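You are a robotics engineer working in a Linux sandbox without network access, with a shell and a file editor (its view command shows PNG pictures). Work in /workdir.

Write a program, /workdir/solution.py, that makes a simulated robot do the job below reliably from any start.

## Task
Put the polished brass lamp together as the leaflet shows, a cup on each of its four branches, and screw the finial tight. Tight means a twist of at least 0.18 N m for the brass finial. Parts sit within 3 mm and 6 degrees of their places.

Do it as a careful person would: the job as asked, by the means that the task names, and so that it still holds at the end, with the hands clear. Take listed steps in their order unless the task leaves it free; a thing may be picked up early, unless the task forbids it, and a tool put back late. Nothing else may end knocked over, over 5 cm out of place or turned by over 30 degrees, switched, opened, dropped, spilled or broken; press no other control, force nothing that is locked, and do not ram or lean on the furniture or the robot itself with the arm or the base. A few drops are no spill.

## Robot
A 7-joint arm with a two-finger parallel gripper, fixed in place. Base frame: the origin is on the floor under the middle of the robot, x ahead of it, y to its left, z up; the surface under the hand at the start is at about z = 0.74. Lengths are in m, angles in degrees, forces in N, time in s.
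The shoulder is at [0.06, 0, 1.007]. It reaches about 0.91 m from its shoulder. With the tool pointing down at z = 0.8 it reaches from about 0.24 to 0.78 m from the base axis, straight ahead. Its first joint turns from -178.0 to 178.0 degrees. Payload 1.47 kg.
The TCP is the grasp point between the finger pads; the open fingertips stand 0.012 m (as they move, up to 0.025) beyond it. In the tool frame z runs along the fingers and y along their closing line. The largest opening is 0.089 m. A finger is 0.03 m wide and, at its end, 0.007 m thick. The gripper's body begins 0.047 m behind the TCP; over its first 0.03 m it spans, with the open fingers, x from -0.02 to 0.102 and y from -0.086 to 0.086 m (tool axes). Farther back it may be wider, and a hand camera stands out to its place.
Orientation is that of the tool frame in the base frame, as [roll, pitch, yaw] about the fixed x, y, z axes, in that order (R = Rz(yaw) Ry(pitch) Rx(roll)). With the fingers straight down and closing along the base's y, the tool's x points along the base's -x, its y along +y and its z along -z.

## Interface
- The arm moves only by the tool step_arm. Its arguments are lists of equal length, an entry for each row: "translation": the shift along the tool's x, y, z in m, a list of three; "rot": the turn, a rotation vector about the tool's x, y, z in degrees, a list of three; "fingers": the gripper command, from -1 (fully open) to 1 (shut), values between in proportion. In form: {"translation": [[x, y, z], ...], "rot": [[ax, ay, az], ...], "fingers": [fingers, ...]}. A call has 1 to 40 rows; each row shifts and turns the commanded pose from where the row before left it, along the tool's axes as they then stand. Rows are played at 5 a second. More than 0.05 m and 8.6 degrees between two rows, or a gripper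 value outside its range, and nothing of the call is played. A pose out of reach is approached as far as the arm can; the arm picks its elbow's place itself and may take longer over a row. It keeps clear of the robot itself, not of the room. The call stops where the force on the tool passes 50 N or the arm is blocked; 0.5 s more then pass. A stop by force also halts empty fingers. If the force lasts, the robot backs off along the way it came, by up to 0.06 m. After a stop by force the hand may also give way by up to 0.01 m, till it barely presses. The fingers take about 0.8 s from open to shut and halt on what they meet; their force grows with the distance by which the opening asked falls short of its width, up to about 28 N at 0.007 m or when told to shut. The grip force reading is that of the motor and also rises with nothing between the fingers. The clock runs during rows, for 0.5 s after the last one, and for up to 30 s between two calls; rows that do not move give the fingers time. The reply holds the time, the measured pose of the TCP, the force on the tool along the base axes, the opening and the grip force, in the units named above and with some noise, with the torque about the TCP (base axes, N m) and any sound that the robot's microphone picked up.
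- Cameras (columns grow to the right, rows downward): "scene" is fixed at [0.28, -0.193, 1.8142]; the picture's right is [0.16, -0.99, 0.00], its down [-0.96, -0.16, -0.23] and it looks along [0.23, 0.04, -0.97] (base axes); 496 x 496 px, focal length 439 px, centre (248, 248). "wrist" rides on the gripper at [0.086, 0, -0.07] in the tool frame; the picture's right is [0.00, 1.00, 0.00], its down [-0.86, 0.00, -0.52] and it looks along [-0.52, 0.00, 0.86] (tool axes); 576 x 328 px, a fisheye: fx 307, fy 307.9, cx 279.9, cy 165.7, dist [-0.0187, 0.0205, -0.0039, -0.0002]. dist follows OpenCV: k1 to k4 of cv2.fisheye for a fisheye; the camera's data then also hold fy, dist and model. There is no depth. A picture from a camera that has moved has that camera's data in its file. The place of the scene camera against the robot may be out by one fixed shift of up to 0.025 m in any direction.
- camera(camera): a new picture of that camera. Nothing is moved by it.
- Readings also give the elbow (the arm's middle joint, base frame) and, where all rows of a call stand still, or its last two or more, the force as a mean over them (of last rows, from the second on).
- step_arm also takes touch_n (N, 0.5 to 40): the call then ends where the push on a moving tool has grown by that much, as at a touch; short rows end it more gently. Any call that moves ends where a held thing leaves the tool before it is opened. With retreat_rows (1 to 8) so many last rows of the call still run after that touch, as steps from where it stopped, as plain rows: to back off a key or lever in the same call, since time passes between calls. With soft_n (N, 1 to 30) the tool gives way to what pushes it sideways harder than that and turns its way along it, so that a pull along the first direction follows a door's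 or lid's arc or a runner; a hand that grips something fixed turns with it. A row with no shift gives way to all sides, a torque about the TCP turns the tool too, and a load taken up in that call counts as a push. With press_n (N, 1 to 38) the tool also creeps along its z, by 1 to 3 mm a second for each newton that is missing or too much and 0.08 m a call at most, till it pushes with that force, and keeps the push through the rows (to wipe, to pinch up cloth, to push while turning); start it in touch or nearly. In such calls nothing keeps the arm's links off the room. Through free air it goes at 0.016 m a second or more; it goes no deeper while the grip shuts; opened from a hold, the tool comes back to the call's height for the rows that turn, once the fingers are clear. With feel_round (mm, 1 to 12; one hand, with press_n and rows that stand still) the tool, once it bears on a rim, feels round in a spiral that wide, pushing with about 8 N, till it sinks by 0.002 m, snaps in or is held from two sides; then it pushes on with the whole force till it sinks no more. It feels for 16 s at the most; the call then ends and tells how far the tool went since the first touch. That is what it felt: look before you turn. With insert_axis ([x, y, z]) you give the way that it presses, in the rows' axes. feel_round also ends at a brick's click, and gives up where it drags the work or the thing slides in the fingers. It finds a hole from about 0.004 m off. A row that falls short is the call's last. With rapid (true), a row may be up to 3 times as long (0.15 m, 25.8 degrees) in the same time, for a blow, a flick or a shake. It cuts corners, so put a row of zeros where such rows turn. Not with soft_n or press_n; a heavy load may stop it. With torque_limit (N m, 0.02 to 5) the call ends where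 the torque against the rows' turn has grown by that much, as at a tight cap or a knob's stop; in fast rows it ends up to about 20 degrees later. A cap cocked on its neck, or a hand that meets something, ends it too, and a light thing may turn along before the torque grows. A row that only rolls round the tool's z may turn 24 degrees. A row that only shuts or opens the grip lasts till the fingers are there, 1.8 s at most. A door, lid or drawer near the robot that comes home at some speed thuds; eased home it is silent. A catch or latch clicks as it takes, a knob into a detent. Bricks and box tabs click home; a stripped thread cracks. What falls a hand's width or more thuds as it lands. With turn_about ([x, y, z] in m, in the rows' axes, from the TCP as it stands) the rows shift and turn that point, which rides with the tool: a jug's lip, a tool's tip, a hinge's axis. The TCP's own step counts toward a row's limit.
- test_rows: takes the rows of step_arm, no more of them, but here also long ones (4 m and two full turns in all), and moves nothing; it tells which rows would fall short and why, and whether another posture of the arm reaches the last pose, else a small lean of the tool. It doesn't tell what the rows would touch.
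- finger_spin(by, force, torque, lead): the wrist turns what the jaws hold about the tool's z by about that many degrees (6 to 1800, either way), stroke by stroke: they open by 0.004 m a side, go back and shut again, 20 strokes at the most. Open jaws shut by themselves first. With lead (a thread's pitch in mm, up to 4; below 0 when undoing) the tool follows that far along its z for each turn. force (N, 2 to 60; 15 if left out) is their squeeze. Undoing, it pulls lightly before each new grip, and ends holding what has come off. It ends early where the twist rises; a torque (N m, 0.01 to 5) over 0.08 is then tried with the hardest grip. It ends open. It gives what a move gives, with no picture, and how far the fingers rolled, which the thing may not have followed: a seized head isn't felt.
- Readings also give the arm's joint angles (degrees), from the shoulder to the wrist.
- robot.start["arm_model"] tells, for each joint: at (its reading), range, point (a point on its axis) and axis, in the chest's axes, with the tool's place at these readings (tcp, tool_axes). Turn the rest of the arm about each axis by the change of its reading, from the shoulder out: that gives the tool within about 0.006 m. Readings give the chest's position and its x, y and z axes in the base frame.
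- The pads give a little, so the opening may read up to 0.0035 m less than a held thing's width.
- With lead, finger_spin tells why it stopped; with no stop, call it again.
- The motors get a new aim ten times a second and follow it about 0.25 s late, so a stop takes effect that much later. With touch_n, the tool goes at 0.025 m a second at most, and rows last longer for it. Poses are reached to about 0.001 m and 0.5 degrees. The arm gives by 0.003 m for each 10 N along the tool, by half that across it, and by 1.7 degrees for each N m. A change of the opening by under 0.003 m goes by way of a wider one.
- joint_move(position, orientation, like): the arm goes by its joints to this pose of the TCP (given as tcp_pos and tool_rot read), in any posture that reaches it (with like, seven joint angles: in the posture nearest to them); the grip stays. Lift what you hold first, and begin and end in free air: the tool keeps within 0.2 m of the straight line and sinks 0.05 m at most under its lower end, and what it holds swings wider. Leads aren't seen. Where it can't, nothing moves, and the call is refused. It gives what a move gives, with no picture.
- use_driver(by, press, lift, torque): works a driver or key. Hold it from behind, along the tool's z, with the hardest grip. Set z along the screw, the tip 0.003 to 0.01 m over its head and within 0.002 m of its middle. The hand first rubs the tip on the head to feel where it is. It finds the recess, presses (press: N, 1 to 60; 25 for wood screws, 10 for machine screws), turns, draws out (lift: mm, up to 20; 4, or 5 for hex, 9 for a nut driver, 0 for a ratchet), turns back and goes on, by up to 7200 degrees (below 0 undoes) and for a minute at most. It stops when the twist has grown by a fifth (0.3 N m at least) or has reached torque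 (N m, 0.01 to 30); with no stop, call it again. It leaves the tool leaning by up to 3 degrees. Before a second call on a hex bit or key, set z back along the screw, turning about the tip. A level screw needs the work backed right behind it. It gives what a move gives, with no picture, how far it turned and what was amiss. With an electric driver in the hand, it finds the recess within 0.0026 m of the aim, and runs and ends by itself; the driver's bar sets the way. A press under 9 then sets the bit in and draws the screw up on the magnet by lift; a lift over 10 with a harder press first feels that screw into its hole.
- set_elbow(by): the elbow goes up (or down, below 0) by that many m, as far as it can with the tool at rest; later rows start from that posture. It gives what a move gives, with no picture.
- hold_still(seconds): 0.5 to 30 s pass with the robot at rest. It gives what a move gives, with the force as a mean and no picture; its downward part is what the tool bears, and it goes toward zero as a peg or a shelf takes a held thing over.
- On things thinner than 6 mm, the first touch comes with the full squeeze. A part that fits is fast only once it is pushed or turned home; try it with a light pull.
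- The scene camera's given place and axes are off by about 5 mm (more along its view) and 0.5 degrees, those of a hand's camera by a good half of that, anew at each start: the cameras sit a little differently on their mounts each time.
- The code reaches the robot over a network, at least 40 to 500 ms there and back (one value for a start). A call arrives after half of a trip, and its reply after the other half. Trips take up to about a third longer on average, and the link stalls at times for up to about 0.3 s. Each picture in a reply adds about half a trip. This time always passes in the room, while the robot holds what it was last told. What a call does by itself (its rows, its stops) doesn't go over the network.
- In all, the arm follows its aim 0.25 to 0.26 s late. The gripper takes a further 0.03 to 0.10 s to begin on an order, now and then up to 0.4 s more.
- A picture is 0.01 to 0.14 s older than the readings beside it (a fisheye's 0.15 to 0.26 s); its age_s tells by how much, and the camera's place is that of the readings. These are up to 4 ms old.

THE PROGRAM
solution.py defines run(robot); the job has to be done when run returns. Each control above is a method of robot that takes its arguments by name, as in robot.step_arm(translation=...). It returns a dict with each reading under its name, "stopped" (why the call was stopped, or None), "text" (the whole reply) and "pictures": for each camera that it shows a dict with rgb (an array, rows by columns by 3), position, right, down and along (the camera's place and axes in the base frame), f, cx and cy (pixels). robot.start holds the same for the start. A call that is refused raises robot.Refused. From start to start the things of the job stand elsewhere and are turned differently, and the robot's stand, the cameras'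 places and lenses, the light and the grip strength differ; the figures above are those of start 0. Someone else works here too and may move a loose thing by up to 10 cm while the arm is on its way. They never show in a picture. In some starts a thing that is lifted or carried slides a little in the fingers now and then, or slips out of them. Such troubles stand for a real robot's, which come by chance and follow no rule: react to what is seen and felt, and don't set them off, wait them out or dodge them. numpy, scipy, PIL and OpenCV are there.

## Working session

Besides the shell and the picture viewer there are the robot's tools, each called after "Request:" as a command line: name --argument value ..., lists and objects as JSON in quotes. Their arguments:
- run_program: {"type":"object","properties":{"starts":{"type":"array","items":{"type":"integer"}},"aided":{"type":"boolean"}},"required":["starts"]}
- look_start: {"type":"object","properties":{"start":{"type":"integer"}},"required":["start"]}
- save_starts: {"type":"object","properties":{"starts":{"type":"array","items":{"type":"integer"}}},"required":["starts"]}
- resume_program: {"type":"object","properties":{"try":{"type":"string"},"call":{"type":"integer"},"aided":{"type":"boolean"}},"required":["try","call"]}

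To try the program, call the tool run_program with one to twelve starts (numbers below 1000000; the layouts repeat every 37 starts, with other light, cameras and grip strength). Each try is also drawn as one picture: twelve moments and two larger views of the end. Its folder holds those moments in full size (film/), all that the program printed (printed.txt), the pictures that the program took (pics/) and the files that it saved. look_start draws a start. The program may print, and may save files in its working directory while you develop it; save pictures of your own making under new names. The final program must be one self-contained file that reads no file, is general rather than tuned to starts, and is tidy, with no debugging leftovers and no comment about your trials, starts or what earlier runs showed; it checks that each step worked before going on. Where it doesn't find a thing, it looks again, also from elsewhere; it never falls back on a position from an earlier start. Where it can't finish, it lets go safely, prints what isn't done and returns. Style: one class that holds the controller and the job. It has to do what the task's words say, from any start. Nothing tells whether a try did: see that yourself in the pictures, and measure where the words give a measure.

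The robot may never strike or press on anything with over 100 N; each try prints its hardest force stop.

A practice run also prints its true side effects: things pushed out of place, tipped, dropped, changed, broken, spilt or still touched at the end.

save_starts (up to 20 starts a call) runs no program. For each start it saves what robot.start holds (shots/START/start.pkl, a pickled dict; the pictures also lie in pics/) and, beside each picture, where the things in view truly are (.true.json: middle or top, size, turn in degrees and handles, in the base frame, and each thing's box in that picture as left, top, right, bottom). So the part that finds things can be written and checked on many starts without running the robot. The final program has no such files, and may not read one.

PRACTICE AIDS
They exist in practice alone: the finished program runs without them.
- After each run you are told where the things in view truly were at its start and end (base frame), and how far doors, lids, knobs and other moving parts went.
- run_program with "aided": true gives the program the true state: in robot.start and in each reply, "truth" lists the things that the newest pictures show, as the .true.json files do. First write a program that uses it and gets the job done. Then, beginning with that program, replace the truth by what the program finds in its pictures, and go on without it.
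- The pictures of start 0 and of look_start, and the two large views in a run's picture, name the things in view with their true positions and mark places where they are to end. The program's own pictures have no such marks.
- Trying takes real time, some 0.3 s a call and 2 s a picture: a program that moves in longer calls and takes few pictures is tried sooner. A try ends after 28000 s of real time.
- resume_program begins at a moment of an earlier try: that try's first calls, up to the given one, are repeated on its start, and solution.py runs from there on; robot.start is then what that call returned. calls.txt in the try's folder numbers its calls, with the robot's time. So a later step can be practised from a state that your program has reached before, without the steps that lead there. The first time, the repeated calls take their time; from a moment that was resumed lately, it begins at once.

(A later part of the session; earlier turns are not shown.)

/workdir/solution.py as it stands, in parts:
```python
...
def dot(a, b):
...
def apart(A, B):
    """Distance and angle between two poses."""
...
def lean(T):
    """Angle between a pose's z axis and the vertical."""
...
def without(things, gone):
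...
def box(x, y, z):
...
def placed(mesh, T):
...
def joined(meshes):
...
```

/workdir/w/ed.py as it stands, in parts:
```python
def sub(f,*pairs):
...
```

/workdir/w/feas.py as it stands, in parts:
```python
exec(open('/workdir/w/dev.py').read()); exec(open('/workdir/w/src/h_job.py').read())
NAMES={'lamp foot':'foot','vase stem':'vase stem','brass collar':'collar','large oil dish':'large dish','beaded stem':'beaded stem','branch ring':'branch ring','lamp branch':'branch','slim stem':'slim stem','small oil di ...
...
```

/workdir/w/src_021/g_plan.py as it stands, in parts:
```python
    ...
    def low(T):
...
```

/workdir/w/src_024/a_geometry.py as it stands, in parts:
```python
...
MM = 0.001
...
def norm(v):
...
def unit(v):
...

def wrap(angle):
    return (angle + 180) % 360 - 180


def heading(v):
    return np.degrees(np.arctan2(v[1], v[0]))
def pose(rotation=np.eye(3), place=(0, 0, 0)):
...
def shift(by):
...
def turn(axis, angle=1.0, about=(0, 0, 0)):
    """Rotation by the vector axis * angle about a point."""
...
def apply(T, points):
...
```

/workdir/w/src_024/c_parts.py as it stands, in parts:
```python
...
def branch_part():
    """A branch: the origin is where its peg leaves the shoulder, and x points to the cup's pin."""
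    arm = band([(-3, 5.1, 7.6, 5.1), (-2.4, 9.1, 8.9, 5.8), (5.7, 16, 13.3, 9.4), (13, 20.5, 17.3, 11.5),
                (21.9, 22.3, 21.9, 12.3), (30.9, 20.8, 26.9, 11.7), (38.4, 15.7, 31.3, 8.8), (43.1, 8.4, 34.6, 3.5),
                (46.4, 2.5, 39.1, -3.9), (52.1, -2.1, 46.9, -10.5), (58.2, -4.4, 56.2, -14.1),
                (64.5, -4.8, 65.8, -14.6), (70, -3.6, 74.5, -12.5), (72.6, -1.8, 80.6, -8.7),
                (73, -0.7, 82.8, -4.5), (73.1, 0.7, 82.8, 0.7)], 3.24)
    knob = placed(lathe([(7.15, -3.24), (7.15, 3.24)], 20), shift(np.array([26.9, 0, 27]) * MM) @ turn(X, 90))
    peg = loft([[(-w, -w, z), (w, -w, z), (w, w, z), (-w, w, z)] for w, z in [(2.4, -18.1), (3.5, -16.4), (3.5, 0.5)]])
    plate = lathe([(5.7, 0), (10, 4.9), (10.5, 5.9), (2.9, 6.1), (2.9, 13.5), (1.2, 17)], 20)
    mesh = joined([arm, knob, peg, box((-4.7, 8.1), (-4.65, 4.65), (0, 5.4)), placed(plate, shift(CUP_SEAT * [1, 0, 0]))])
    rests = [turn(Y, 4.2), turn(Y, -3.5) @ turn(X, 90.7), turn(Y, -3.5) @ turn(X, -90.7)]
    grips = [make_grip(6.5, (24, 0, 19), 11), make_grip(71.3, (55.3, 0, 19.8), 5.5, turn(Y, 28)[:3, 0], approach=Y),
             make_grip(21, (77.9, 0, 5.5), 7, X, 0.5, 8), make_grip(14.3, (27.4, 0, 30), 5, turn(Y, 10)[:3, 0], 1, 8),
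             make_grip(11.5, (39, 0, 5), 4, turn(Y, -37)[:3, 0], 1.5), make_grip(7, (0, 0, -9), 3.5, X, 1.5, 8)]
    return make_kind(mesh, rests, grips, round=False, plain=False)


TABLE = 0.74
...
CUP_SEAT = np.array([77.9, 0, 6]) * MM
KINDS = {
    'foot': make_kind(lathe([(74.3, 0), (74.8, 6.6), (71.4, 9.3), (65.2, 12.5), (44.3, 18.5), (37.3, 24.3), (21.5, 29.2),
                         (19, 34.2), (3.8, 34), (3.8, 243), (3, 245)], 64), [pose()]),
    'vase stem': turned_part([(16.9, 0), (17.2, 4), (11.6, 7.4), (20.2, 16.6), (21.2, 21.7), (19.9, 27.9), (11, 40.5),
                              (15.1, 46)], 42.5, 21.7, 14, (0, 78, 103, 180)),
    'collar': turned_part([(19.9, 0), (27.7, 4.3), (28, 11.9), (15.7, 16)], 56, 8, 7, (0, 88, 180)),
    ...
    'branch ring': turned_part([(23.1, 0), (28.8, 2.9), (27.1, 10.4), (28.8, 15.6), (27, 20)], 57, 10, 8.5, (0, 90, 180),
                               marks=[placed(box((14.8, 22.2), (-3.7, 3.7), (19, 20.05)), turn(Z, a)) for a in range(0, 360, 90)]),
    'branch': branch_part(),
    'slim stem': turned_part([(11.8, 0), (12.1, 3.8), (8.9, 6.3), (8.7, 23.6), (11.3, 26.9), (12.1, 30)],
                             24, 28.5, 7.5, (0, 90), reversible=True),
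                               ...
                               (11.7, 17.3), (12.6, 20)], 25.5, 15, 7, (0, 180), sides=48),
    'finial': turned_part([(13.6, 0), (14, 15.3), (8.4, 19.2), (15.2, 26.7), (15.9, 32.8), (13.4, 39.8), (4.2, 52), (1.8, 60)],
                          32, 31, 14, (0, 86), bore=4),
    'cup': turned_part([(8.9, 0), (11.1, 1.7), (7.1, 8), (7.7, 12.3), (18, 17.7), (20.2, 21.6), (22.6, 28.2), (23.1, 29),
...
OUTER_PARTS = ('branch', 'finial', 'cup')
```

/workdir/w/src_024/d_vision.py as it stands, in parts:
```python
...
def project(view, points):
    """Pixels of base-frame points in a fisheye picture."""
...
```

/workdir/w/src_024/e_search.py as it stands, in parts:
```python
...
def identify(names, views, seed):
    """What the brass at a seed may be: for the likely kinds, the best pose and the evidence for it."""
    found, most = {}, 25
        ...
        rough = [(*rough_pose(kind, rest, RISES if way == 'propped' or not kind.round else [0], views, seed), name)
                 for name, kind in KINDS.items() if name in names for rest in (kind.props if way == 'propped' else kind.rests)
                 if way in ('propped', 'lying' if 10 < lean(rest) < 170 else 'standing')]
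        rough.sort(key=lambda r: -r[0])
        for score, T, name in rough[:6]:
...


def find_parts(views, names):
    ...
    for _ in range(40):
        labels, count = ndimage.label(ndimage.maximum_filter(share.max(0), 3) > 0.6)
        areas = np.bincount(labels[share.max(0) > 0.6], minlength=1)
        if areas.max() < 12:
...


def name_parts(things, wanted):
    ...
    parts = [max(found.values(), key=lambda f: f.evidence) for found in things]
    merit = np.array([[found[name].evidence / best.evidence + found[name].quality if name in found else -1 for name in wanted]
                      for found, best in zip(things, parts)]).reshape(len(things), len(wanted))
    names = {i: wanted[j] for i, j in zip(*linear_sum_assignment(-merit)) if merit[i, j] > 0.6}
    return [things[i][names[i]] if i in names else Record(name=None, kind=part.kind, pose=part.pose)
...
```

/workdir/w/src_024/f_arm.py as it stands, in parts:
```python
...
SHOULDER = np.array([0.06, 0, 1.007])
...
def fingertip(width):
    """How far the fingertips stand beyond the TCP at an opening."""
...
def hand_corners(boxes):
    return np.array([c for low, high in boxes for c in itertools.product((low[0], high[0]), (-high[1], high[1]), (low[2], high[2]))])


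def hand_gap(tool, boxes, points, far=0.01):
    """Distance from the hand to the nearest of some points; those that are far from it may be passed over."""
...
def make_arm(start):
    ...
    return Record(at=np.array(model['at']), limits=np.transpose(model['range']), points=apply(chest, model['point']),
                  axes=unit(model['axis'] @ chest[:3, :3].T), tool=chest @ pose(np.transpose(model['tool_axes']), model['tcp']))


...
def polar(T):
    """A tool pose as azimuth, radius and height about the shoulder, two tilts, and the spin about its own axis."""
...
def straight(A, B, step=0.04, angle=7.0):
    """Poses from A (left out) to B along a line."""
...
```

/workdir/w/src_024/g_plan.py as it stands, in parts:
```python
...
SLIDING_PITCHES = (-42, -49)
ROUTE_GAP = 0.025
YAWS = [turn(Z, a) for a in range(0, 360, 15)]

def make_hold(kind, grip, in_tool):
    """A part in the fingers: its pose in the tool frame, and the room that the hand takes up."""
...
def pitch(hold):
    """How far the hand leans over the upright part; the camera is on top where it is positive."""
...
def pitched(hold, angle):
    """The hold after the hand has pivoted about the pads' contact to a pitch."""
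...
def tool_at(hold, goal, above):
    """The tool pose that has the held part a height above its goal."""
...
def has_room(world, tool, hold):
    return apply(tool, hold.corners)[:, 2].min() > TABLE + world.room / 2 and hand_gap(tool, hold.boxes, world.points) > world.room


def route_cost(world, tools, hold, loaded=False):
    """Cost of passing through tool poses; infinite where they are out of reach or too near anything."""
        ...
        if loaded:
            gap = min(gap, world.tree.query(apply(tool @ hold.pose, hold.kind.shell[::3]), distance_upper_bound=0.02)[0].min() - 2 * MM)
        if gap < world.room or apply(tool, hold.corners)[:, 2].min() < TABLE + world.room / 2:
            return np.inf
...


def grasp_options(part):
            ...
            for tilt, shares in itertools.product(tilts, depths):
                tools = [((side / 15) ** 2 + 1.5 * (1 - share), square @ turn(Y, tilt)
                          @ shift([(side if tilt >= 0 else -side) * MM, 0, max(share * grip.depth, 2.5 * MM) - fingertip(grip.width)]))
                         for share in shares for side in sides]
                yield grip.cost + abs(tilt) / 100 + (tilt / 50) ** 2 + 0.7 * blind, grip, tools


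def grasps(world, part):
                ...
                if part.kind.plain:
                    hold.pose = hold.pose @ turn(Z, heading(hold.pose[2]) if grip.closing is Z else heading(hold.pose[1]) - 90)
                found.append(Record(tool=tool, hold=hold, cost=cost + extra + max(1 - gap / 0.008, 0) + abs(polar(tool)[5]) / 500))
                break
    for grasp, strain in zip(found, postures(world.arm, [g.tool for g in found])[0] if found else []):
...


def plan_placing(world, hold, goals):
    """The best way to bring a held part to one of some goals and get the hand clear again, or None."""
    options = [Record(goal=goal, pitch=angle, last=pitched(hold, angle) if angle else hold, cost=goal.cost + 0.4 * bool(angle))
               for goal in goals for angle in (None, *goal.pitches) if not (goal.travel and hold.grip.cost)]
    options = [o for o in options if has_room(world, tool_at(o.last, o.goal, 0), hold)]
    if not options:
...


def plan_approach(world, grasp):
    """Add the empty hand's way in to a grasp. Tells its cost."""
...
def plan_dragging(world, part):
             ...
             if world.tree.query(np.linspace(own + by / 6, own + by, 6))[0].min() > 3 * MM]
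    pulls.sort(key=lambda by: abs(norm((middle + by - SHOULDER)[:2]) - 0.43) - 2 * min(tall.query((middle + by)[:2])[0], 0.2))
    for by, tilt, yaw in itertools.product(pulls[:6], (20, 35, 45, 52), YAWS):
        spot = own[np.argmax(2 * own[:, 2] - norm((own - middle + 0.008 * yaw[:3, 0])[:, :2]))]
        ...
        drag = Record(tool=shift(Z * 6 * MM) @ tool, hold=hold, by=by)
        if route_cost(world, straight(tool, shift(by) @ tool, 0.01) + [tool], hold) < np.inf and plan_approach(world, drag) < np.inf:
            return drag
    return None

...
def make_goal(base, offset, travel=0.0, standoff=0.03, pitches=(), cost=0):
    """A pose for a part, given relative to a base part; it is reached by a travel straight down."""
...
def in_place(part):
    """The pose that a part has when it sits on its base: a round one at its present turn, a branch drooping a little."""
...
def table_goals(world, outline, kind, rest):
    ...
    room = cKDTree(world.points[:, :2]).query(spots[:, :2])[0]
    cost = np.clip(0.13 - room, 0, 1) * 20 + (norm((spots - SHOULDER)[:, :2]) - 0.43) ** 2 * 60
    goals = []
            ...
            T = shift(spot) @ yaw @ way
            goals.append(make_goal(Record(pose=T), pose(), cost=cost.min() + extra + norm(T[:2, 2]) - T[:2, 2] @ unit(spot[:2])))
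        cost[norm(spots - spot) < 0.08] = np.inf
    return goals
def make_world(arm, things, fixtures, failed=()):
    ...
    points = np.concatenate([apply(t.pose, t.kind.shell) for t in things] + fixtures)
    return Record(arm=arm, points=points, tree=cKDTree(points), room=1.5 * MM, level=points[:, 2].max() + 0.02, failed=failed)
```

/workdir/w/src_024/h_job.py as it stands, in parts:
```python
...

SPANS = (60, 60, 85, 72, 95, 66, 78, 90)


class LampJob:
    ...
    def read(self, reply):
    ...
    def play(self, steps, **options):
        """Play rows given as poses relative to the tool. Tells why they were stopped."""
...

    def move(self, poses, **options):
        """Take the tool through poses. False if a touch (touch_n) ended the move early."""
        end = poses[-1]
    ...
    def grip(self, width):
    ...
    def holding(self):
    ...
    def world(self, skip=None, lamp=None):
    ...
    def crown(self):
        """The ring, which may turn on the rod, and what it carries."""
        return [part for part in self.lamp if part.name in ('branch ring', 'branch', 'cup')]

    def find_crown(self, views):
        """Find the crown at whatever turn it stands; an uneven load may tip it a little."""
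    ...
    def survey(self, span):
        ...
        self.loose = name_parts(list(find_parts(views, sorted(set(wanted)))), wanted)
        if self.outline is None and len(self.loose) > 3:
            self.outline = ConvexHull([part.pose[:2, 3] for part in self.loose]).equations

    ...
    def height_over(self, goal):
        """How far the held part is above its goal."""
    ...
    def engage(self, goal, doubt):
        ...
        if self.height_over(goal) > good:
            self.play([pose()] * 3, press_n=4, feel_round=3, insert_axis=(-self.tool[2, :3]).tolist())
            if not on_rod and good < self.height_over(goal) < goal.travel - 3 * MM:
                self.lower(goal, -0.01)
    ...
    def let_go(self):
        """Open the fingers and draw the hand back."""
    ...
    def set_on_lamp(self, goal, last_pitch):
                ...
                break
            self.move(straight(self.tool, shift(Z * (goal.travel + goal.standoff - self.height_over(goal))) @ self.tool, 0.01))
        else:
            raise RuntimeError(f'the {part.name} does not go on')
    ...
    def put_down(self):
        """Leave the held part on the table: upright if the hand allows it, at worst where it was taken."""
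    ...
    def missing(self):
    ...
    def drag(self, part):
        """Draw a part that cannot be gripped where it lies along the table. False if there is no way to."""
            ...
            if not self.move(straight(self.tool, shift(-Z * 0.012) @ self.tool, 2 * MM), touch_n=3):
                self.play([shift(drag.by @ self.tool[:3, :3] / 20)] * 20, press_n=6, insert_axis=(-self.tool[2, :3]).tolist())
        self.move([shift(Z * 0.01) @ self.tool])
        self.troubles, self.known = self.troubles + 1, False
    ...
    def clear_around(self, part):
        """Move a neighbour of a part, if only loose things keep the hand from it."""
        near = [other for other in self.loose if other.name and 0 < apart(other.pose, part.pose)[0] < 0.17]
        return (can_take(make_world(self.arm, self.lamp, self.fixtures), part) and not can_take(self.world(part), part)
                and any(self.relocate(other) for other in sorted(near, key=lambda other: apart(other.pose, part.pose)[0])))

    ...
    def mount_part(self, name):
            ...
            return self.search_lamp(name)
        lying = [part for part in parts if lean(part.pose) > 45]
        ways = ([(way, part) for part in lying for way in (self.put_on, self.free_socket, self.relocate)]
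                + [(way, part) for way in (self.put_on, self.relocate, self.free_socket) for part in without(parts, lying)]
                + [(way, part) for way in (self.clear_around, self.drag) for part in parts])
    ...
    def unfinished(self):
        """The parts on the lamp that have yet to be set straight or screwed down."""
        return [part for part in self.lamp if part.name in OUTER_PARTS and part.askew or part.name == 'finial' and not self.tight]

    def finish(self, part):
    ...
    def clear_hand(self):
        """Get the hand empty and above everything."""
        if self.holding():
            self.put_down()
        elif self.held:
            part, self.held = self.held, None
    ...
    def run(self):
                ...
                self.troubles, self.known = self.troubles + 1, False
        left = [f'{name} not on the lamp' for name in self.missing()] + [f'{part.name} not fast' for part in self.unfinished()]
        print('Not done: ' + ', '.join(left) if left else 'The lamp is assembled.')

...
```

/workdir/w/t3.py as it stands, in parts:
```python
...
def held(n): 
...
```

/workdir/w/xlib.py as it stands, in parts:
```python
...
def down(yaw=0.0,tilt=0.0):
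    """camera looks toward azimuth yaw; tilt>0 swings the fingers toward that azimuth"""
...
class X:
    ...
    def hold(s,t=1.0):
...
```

```bash
cd /workdir; python - <<'E'
exec(open('/workdir/w/ed.py').read())
sub('a_geometry.py',('''def wrap(angle):
    return (angle + 180) % 360 - 180


''',''))
sub('c_parts.py',
('''                               marks=[placed(box((14.8, 22.2), (-3.7, 3.7), (19, 20.05)), turn(Z, a)) for a in range(0, 360, 90)]),
''','''                               marks=[placed(box((14.8, 22.2), (-3.7, 3.7), (19, 20.05)), turn(Z, a))
                                      for a in range(0, 360, 90)]),
'''),
('''(15.9, 32.8), (13.4, 39.8), (4.2, 52), (1.8, 60)],
                          32, 31,''','''(15.9, 32.8), (13.4, 39.8), (4.2, 52),
                           (1.8, 60)], 32, 31,'''),
('''(44.3, 18.5), (37.3, 24.3), (21.5, 29.2),
                         (19, 34.2),''','''(44.3, 18.5), (37.3, 24.3),
                             (21.5, 29.2), (19, 34.2),'''),
('''    mesh = joined([arm, knob, peg, box((-4.7, 8.1), (-4.65, 4.65), (0, 5.4)), placed(plate, shift(CUP_SEAT * [1, 0, 0]))])
''','''    shoulder = box((-4.7, 8.1), (-4.65, 4.65), (0, 5.4))
    mesh = joined([arm, knob, peg, shoulder, placed(plate, shift(CUP_SEAT * X))])
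'''))
sub('e_search.py',
('''                 for name, kind in KINDS.items() if name in names for rest in (kind.props if way == 'propped' else kind.rests)
''','''                 for name, kind in KINDS.items() if name in names
                 for rest in (kind.props if way == 'propped' else kind.rests)
'''),
('''        labels, count = ndimage.label(ndimage.maximum_filter(share.max(0), 3) > 0.6)
''','''        labels = ndimage.label(ndimage.maximum_filter(share.max(0), 3) > 0.6)[0]
'''),
('''    merit = np.array([[found[name].evidence / best.evidence + found[name].quality if name in found else -1 for name in wanted]
                      for found, best in zip(things, parts)]).reshape(len(things), len(wanted))
''','''    merit = np.array([found[name].evidence / best.evidence + found[name].quality if name in found else -1
                      for found, best in zip(things, parts) for name in wanted]).reshape(len(things), len(wanted))
'''))
sub('f_arm.py',
('''    return np.array([c for low, high in boxes for c in itertools.product((low[0], high[0]), (-high[1], high[1]), (low[2], high[2]))])
''','''    return np.array([corner for (x0, _, z0), (x1, y, z1) in boxes
                     for corner in itertools.product((x0, x1), (-y, y), (z0, z1))])
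'''),
('''                  axes=unit(model['axis'] @ chest[:3, :3].T), tool=chest''','''                  axes=unit(model['axis'] @ chest[:3, :3].T),
                  tool=chest'''))
sub('g_plan.py',
('''    return apply(tool, hold.corners)[:, 2].min() > TABLE + world.room / 2 and hand_gap(tool, hold.boxes, world.points) > world.room
''','''    return (apply(tool, hold.corners)[:, 2].min() > TABLE + world.room / 2
            and hand_gap(tool, hold.boxes, world.points) > world.room)
'''),
('''            gap = min(gap, world.tree.query(apply(tool @ hold.pose, hold.kind.shell[::3]), distance_upper_bound=0.02)[0].min() - 2 * MM)
''','''            load = apply(tool @ hold.pose, hold.kind.shell[::3])
            gap = min(gap, world.tree.query(load, distance_upper_bound=0.02)[0].min() - 2 * MM)
'''),
('''                tools = [((side / 15) ** 2 + 1.5 * (1 - share), square @ turn(Y, tilt)
                          @ shift([(side if tilt >= 0 else -side) * MM, 0, max(share * grip.depth, 2.5 * MM) - fingertip(grip.width)]))
                         for share in shares for side in sides]
''','''                tip = square @ turn(Y, tilt) @ shift(-Z * fingertip(grip.width))
                tools = [((side / 15) ** 2 + 1.5 * (1 - share),
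                          tip @ shift([(side if tilt >= 0 else -side) * MM, 0, max(share * grip.depth, 2.5 * MM)]))
                         for share in shares for side in sides]
'''),
('''                    hold.pose = hold.pose @ turn(Z, heading(hold.pose[2]) if grip.closing is Z else heading(hold.pose[1]) - 90)
                found.append(Record(tool=tool, hold=hold, cost=cost + extra + max(1 - gap / 0.008, 0) + abs(polar(tool)[5]) / 500))
''','''                    spin = heading(hold.pose[2]) if grip.closing is Z else heading(hold.pose[1]) - 90
                    hold.pose = hold.pose @ turn(Z, spin)
                extra += max(1 - gap / 0.008, 0) + abs(polar(tool)[5]) / 500
                found.append(Record(tool=tool, hold=hold, cost=cost + extra))
'''),
('''    options = [Record(goal=goal, pitch=angle, last=pitched(hold, angle) if angle else hold, cost=goal.cost + 0.4 * bool(angle))
''','''    options = [Record(goal=goal, pitch=angle, last=pitched(hold, angle) if angle else hold,
                      cost=goal.cost + 0.4 * bool(angle))
'''),
('''    pulls.sort(key=lambda by: abs(norm((middle + by - SHOULDER)[:2]) - 0.43) - 2 * min(tall.query((middle + by)[:2])[0], 0.2))
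''','''    pulls.sort(key=lambda by: abs(norm((middle + by - SHOULDER)[:2]) - EASY_REACH)
               - 2 * min(tall.query((middle + by)[:2])[0], 0.2))
'''),
('''(norm((spots - SHOULDER)[:, :2]) - 0.43) ** 2''','''(norm((spots - SHOULDER)[:, :2]) - EASY_REACH) ** 2'''),
('''ROUTE_GAP = 0.025
''','''ROUTE_GAP, EASY_REACH = 0.025, 0.43
'''),
('''        if route_cost(world, straight(tool, shift(by) @ tool, 0.01) + [tool], hold) < np.inf and plan_approach(world, drag) < np.inf:
''','''        stroke = [tool] + straight(tool, shift(by) @ tool, 0.01)
        if route_cost(world, stroke, hold) < np.inf and plan_approach(world, drag) < np.inf:
'''),
('''            goals.append(make_goal(Record(pose=T), pose(), cost=cost.min() + extra + norm(T[:2, 2]) - T[:2, 2] @ unit(spot[:2])))
''','''            inward = norm(T[:2, 2]) - T[:2, 2] @ unit(spot[:2])
            goals.append(make_goal(Record(pose=T), pose(), cost=cost.min() + extra + inward))
'''),
('''room=1.5 * MM, level=points[:, 2].max() + 0.02, failed=failed)''','''room=1.5 * MM, level=points[:, 2].max() + 0.02,
                  failed=failed)'''))
sub('h_job.py',
('''            self.move(straight(self.tool, shift(Z * (goal.travel + goal.standoff - self.height_over(goal))) @ self.tool, 0.01))
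''','''            back = goal.travel + goal.standoff - self.height_over(goal)
            self.move(straight(self.tool, shift(Z * back) @ self.tool, 0.01))
'''),
('''                self.play([shift(drag.by @ self.tool[:3, :3] / 20)] * 20, press_n=6, insert_axis=(-self.tool[2, :3]).tolist())
''','''                self.press([shift(drag.by @ self.tool[:3, :3] / 20)] * 20, 6)
'''),
('''            self.play([pose()] * 3, press_n=4, feel_round=3, insert_axis=(-self.tool[2, :3]).tolist())
''','''            self.press([pose()] * 3, 4, feel_round=3)
'''),
('''    def move(self, poses, **options):
''','''    def press(self, steps, force, **options):
        """Play rows while pushing straight down."""
        self.play(steps, press_n=force, insert_axis=(-self.tool[2, :3]).tolist(), **options)

    def move(self, poses, **options):
'''),
('''        return [part for part in self.lamp if part.name in OUTER_PARTS and part.askew or part.name == 'finial' and not self.tight]
''','''        return [part for part in self.lamp
                if part.name in OUTER_PARTS and part.askew or part.name == 'finial' and not self.tight]
'''),
('''        left = [f'{name} not on the lamp' for name in self.missing()] + [f'{part.name} not fast' for part in self.unfinished()]
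''','''        left = ([f'{name} not on the lamp' for name in self.missing()]
                + [f'{part.name} not fast' for part in self.unfinished()])
'''),
('''        if self.outline is None and len(self.loose) > 3:
            self.outline =''','''        if self.outline is None:
            if len(self.loose) < 4:
                raise RuntimeError('the parts are not to be seen')
            self.outline ='''),
('''SPANS = (60, 60, 85, 72, 95, 66, 78, 90)
''','''# How far to either side of the lamp the table is searched, after so many troubles in a row.
SPANS = (60, 60, 85, 72, 95, 66, 78, 90)
'''))
E
w/build.sh final; awk 'length>120{print FNR": "length": "$0}' solution.py; grep -n -B3 "^# -------" solution.py | grep -v "^--$" | head -50; cat w/feas.py
```

```text
1728 solution.py
212: 121:     'large dish': turned_part([(31, 0), (55.1, 6.6), (66.3, 15.2), (60.5, 16.5), (58, 12), (54, 9), (45, 7), (13.4, 4.9),
214: 122:     'beaded stem': turned_part([(11.9, 0), (16.2, 7.9), (15.9, 11), (10.2, 19.3), (16.2, 27.8), (15.9, 31.3), (12.1, 38)],
216: 121:     'branch ring': turned_part([(23.1, 0), (28.8, 2.9), (27.1, 10.4), (28.8, 15.6), (27, 20)], 57, 10, 8.5, (0, 90, 180),
222: 124:     'small dish': turned_part([(19.7, 0), (32.3, 6.1), (39, 12.7), (40, 15.7), (36.2, 15.7), (34, 10), (30, 6.5), (13.3, 5),
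226: 121:     'cup': turned_part([(8.9, 0), (11.1, 1.7), (7.1, 8), (7.7, 12.3), (18, 17.7), (20.2, 21.6), (22.6, 28.2), (23.1, 29),
231: 123: RACK = joined([box((-65, 65), (-95, 95), (0, 10)), box((-43, -20), (-95, 95), (9, 32)), box((21, 42), (-95, 95), (9, 17))])
387: 122:     gradient = dot(project(view, points[:, None] + 0.1 * MM * np.eye(3)) - pixels[:, None], normals[:, None]) / (0.1 * MM)
542: 121:     merit = np.array([sample(v.free, project(v, ring)[None]).mean() / norm(v.camera[:3, 3] - point) ** 2 for v in views])
811: 121:     return make_hold(hold.kind, hold.grip, turn(Y, pitch(hold) - angle, apply(hold.pose, hold.grip.contact)) @ hold.pose)
909: 123:     """Cost, grip and tool poses (the firmest first) for each direction from which a part may be taken, deep or shallow."""
1068: 124:                       cost=(name == 'branch ring') * (((heading(yaw[:, 0]) - radial) % 90 - 45) / 45) ** 2) for yaw in YAWS]
1072: 121:     """The pose that a part has when it sits on its base: a round one at its present turn, a branch drooping a little."""
1081: 123:     upright = shift(middle + Z * (fingertip(grip.width) - grip.depth)) @ turn(Z, heading(middle - SHOULDER)) @ turn(X, 180)
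1378: 121:         """Refit a part of the lamp, and note whether the views show it and whether it is askew. True if it sits well."""
1382: 125:             fits.append((self.track([part], views, (0.7, 0.7, 3, 2, 2, 3 if 'branch' in part.name else 0.05))[0], part.pose))
1473: 122:             aim = tool_at(self.held.hold, goal, max(height, above - 6 * MM) if near else max(height, above - 0.03, 0.008))
1482: 125:         """Swing the hand about the pads to a pitch while the rod holds the part upright, so that the rod passes the palm."""
1622: 123:                 and any(self.relocate(other) for other in sorted(near, key=lambda other: apart(other.pose, part.pose)[0])))
1656: 123:                 + [(way, part) for way in (self.put_on, self.relocate, self.free_socket) for part in without(parts, lying)]
19-X, Y, Z = np.eye(3)
20-
21-
22:# ---------------------------------------------------------------- geometry
80-    return [thing for thing in things if all(thing is not g for g in gone)]
81-
82-
83:# ---------------------------------------------------------------- shapes
137-    return points[np.unique(np.round(points / spacing), axis=0, return_index=True)[1]]
138-
139-
140:# ---------------------------------------------------------------- the things of the job
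236-OUTER_PARTS = ('branch', 'finial', 'cup')
237-
238-
239:# ---------------------------------------------------------------- vision
475-        part.pose = shift([*by, 0]) @ part.pose
476-    return mount + step[:7]
477-
478:# ---------------------------------------------------------------- finding things
656-            for i, part in enumerate(parts)]
657-
658-
659:# ---------------------------------------------------------------- the hand and the arm
788-    return [within_reach(from_polar(*a + t * (b - a))) for t in np.arange(1, count) / count] + [B]
789-
790-
791:# ---------------------------------------------------------------- planning
1122-                  failed=failed)
1123-
1124-
1125:# ---------------------------------------------------------------- the job
exec(open('/workdir/w/dev.py').read()); exec(open('/workdir/w/src/h_job.py').read())
NAMES={'lamp foot':'foot','vase stem':'vase stem','brass collar':'collar','large oil dish':'large dish','beaded stem':'beaded stem','branch ring':'branch ring','lamp branch':'branch','slim stem':'slim stem','small oil dish':'small dish','oil cup':'cup','brass finial':'finial'}
def layout(s):
    parts=[]
    for t in truth(s):
        n=NAMES[t['name']]; k=KINDS[n]
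        if n=='branch':
            R=turn(X,-t['tilt']) if t['tilt']>60 else turn(Y,t['tilt'])
            T=shift(t['centre'])@turn(Z,t['yaw'])@R@shift(-k.middle)
            if np.less(apart(T,rested(k,T)),(0.004,4)).all(): T=rested(k,T)
        else: T=shift([*t['centre'][:2],TABLE])@turn(Z,t['yaw'])
        parts.append(make_part(n,T))
    return parts
class Dry(LampJob):
    def search_lamp(self,name): raise RuntimeError("none")
    def drag(self,part):
        t0=time.time(); d=plan_dragging(self.world(part),part)
        if d: part.pose=shift(d.by)@part.pose; self.line.append(f'<drag {polar(d.tool).round(2)} {d.by.round(2)} {time.time()-t0:.0f}s>')
        return bool(d)
    def pick(self,part,g):
        self.held,self.loose,self.lamp=part,without(self.loose,[part]),without(self.lamp,[part]); part.hold=g.hold; part.pose=g.tool@g.hold.pose; part.origin=part.pose; self.g=g; return True
    def place(self,goal,last=None):
        part,g=self.held,self.g; pl=Record(goal=goal)
        if os.environ.get('V'):
            t0=time.time(); w=self.world(); tr=clear_track(w,self.outline,shift(Z*0.08)@g.tool,g.hold,tool_at(g.hold,goal,goal.travel+goal.standoff)); r=low_route(w,tr,g.hold)
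            bow=max(apart(a,b)[0] for a,b in zip(tr[1:],swing(tr[0],tr[-1])))
            print(part.name,g.tool[:3,3].round(2),tr[-1][:3,3].round(2),f'bow{bow:.2f} {time.time()-t0:.1f}s',' '.join(f'{(apply(T, laden(g.hold))[:, 2].min() - TABLE) * 100:.0f}' for T in r), 'cost', round(route_cost(w,[T for a,b in zip(r,r[1:]) for T in straight(a,b,0.01)],g.hold,True),2))
        self.held=None; tilt=180-lean(g.tool); c=apply(g.hold.pose,g.hold.grip.contact); dp=(fingertip(g.hold.grip.width)-c[2])*1e3
        txt=f'{part.name} r{norm(part.pose[:2,3]):.2f} g{g.hold.grip.width*1e3:.0f} t{tilt:.0f} d{dp:.0f} c{g.cost:.1f}'
        l0=lean(part.pose); part.pose=pl.goal.base.pose@pl.goal.offset
        if pl.goal.travel:
            part.goal=pl.goal; self.lamp.append(part)
            if tilt>25 or g.cost>1.8 or l0>45 or part.origin[2,3]>0.85 or part.name=='branch' and g.hold.pose[0,0]<0: self.line.append(txt+(' blind' if part.name=='branch' and g.hold.pose[0,0]<0 else '')+';')
        else: self.loose.append(part); self.line.append(f'[{txt} {l0:.0f}->{lean(part.pose):.0f}]')
if __name__=='__main__':
  for s in map(int,sys.argv[1:]):
    st=pickle.load(open(f'shots/{s}/start.pkl','rb')); job=Dry(Record(start=st)); loose=layout(s); t0=time.time(); job.line=[]
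    job.lamp=[make_part("foot",shift(p.pose[:3,3])) for p in loose if p.name=='foot']; job.loose=[p for p in loose if p.name!='foot']; job.fixtures=[cloud(ROBOT_BASE,0.02)]
    job.outline=ConvexHull([p.pose[:2,3] for p in job.loose]).equations
    job.make_way(); job.line.append(f'<{time.time()-t0:.0f}s>')
    while job.missing():
        name=job.missing()[0]
        try: job.mount_part(name)
        except RuntimeError as e:
            if 'no way' in str(e): job.line.append('FAIL '+name); job.loose.remove(next(p for p in job.loose if p.name==name)) if 0 else None; job.loose=without(job.loose,[next(p for p in job.loose if p.name==name)])
            goal=lamp_goals(job.lamp,name)[0]; job.lamp.append(Record(name=name,kind=KINDS[name],goal=goal,pose=goal.base.pose@goal.offset))
    print(s,f'{time.time()-t0:.0f}s',*job.line,flush=True)
```

```bash
cd /workdir; python - <<'E'
exec(open('/workdir/w/ed.py').read())
sub('c_parts.py',
('''(58, 12), (54, 9), (45, 7), (13.4, 4.9),
                               (11.7, 22.9)''','''(58, 12), (54, 9), (45, 7),
                               (13.4, 4.9), (11.7, 22.9)'''),
('''(16.2, 27.8), (15.9, 31.3), (12.1, 38)],
                               32.5,''','''(16.2, 27.8), (15.9, 31.3),
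                                (12.1, 38)], 32.5,'''),
('''(28.8, 15.6), (27, 20)], 57, 10, 8.5, (0, 90, 180),
                               marks=[placed(box((14.8, 22.2), (-3.7, 3.7), (19, 20.05)), turn(Z, a))
                                      for a in range(0, 360, 90)]),
''','''(28.8, 15.6), (27, 20)], 57, 10, 8.5,
                               (0, 90, 180), marks=[placed(box((14.8, 22.2), (-3.7, 3.7), (19, 20.05)), turn(Z, a))
                                                    for a in range(0, 360, 90)]),
'''),
('''(34, 10), (30, 6.5), (13.3, 5),
                               (11.7, 17.3)''','''(34, 10), (30, 6.5),
                               (13.3, 5), (11.7, 17.3)'''),
('''(22.6, 28.2), (23.1, 29),
                        (20.4, 29)''','''(22.6, 28.2),
                        (23.1, 29), (20.4, 29)'''),
('''(9, 32)), box((21, 42)''','''(9, 32)),
               box((21, 42)'''))
sub('d_vision.py',
('''    gradient = dot(project(view, points[:, None] + 0.1 * MM * np.eye(3)) - pixels[:, None], normals[:, None]) / (0.1 * MM)
''','''    nudged = project(view, points[:, None] + 0.1 * MM * np.eye(3))
    gradient = dot(nudged - pixels[:, None], normals[:, None]) / (0.1 * MM)
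'''),
('''    return mount + step[:7]
''','''    return mount + step[:7]

'''))
sub('e_search.py',
('''.mean() / norm(v.camera[:3, 3] - point) ** 2 for v in views])''','''.mean() / norm(v.camera[:3, 3] - point) ** 2
                      for v in views])'''))
sub('g_plan.py',
('''    return make_hold(hold.kind, hold.grip, turn(Y, pitch(hold) - angle, apply(hold.pose, hold.grip.contact)) @ hold.pose)
''','''    contact = apply(hold.pose, hold.grip.contact)
    return make_hold(hold.kind, hold.grip, turn(Y, pitch(hold) - angle, contact) @ hold.pose)
'''),
('''for each direction from which a part may be taken, deep or shallow.''','''for each way in which a part may be taken, deep or shallow.'''),
('''** 2) for yaw in YAWS]''','''** 2)
            for yaw in YAWS]'''),
('''"""The pose that a part has when it sits on its base:''','''"""The pose of a part that sits on its base:'''),
('''    upright = shift(middle + Z * (fingertip(grip.width) - grip.depth)) @ turn(Z, heading(middle - SHOULDER)) @ turn(X, 180)
''','''    upright = (shift(middle + Z * (fingertip(grip.width) - grip.depth))
               @ turn(Z, heading(middle - SHOULDER)) @ turn(X, 180))
'''))
sub('h_job.py',
('''"""Refit a part of the lamp, and note whether the views show it and whether it is askew. True if it sits well."""
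        aim, fits = in_place(part), []
''','''"""Refit a part of the lamp, and note if the views show it and if it is askew. True if it sits well."""
        aim, fits, slack = in_place(part), [], (0.7, 0.7, 3, 2, 2, 3 if 'branch' in part.name else 0.05)
'''),
('''views, (0.7, 0.7, 3, 2, 2, 3 if 'branch' in part.name else 0.05))[0]''','''views, slack)[0]'''),
('''            aim = tool_at(self.held.hold, goal, max(height, above - 6 * MM) if near else max(height, above - 0.03, 0.008))
''','''            aim = tool_at(self.held.hold, goal, max(height, above - 6 * MM if near else max(above - 0.03, 0.008)))
'''),
('''"""Swing the hand about the pads to a pitch while the rod holds the part upright, so that the rod passes the palm."""''',
 '''"""Swing the hand about the pads, while the rod holds the part upright, to a pitch that lets the rod pass."""'''),
('''        near = [other for other in self.loose if other.name and 0 < apart(other.pose, part.pose)[0] < 0.17]
''','''        near = [other for other in self.loose if other.name and 0 < apart(other.pose, part.pose)[0] < 0.17]
        near.sort(key=lambda other: apart(other.pose, part.pose)[0])
'''),
('''for other in sorted(near, key=lambda other: apart(other.pose, part.pose)[0])))''','''for other in near))'''),
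('''        lying = [part for part in parts if lean(part.pose) > 45]
''','''        lying = [part for part in parts if lean(part.pose) > 45]
        standing = without(parts, lying)
'''),
('''for part in without(parts, lying)]''','''for part in standing]'''),
('''        if self.holding():
            self.put_down()
''','''        if self.holding() and self.troubles <= len(SPANS):
            self.put_down()
        elif self.holding():
            self.move(straight(self.tool, shift(Z * (TABLE - self.tool[2, 3])) @ self.tool, 5 * MM), touch_n=3)
            self.loose.append(self.let_go())
'''),
('''"""Get the hand empty and above everything."""''','''"""Get the hand empty and above everything. A part that cannot be carried off is let down where it is."""'''))
E
w/build.sh final; awk 'length>120{print FNR": "length": "$0}' solution.py; OMP_NUM_THREADS=1 timeout 500 python w/feas.py 4 7
```

```text
1740 solution.py
4 13s <3s> branch r0.68 g7 t0 d11 c1.4 blind; [branch r0.82 g21 t20 d7 c1.4 4->4]
7 13s <3s> [branch r0.86 g21 t11 d4 c2.6 91->91] branch r0.45 g71 t4 d5 c1.7; branch r0.77 g7 t0 d11 c1.0 blind; [branch r0.80 g7 t20 d11 c0.8 4->4]
```

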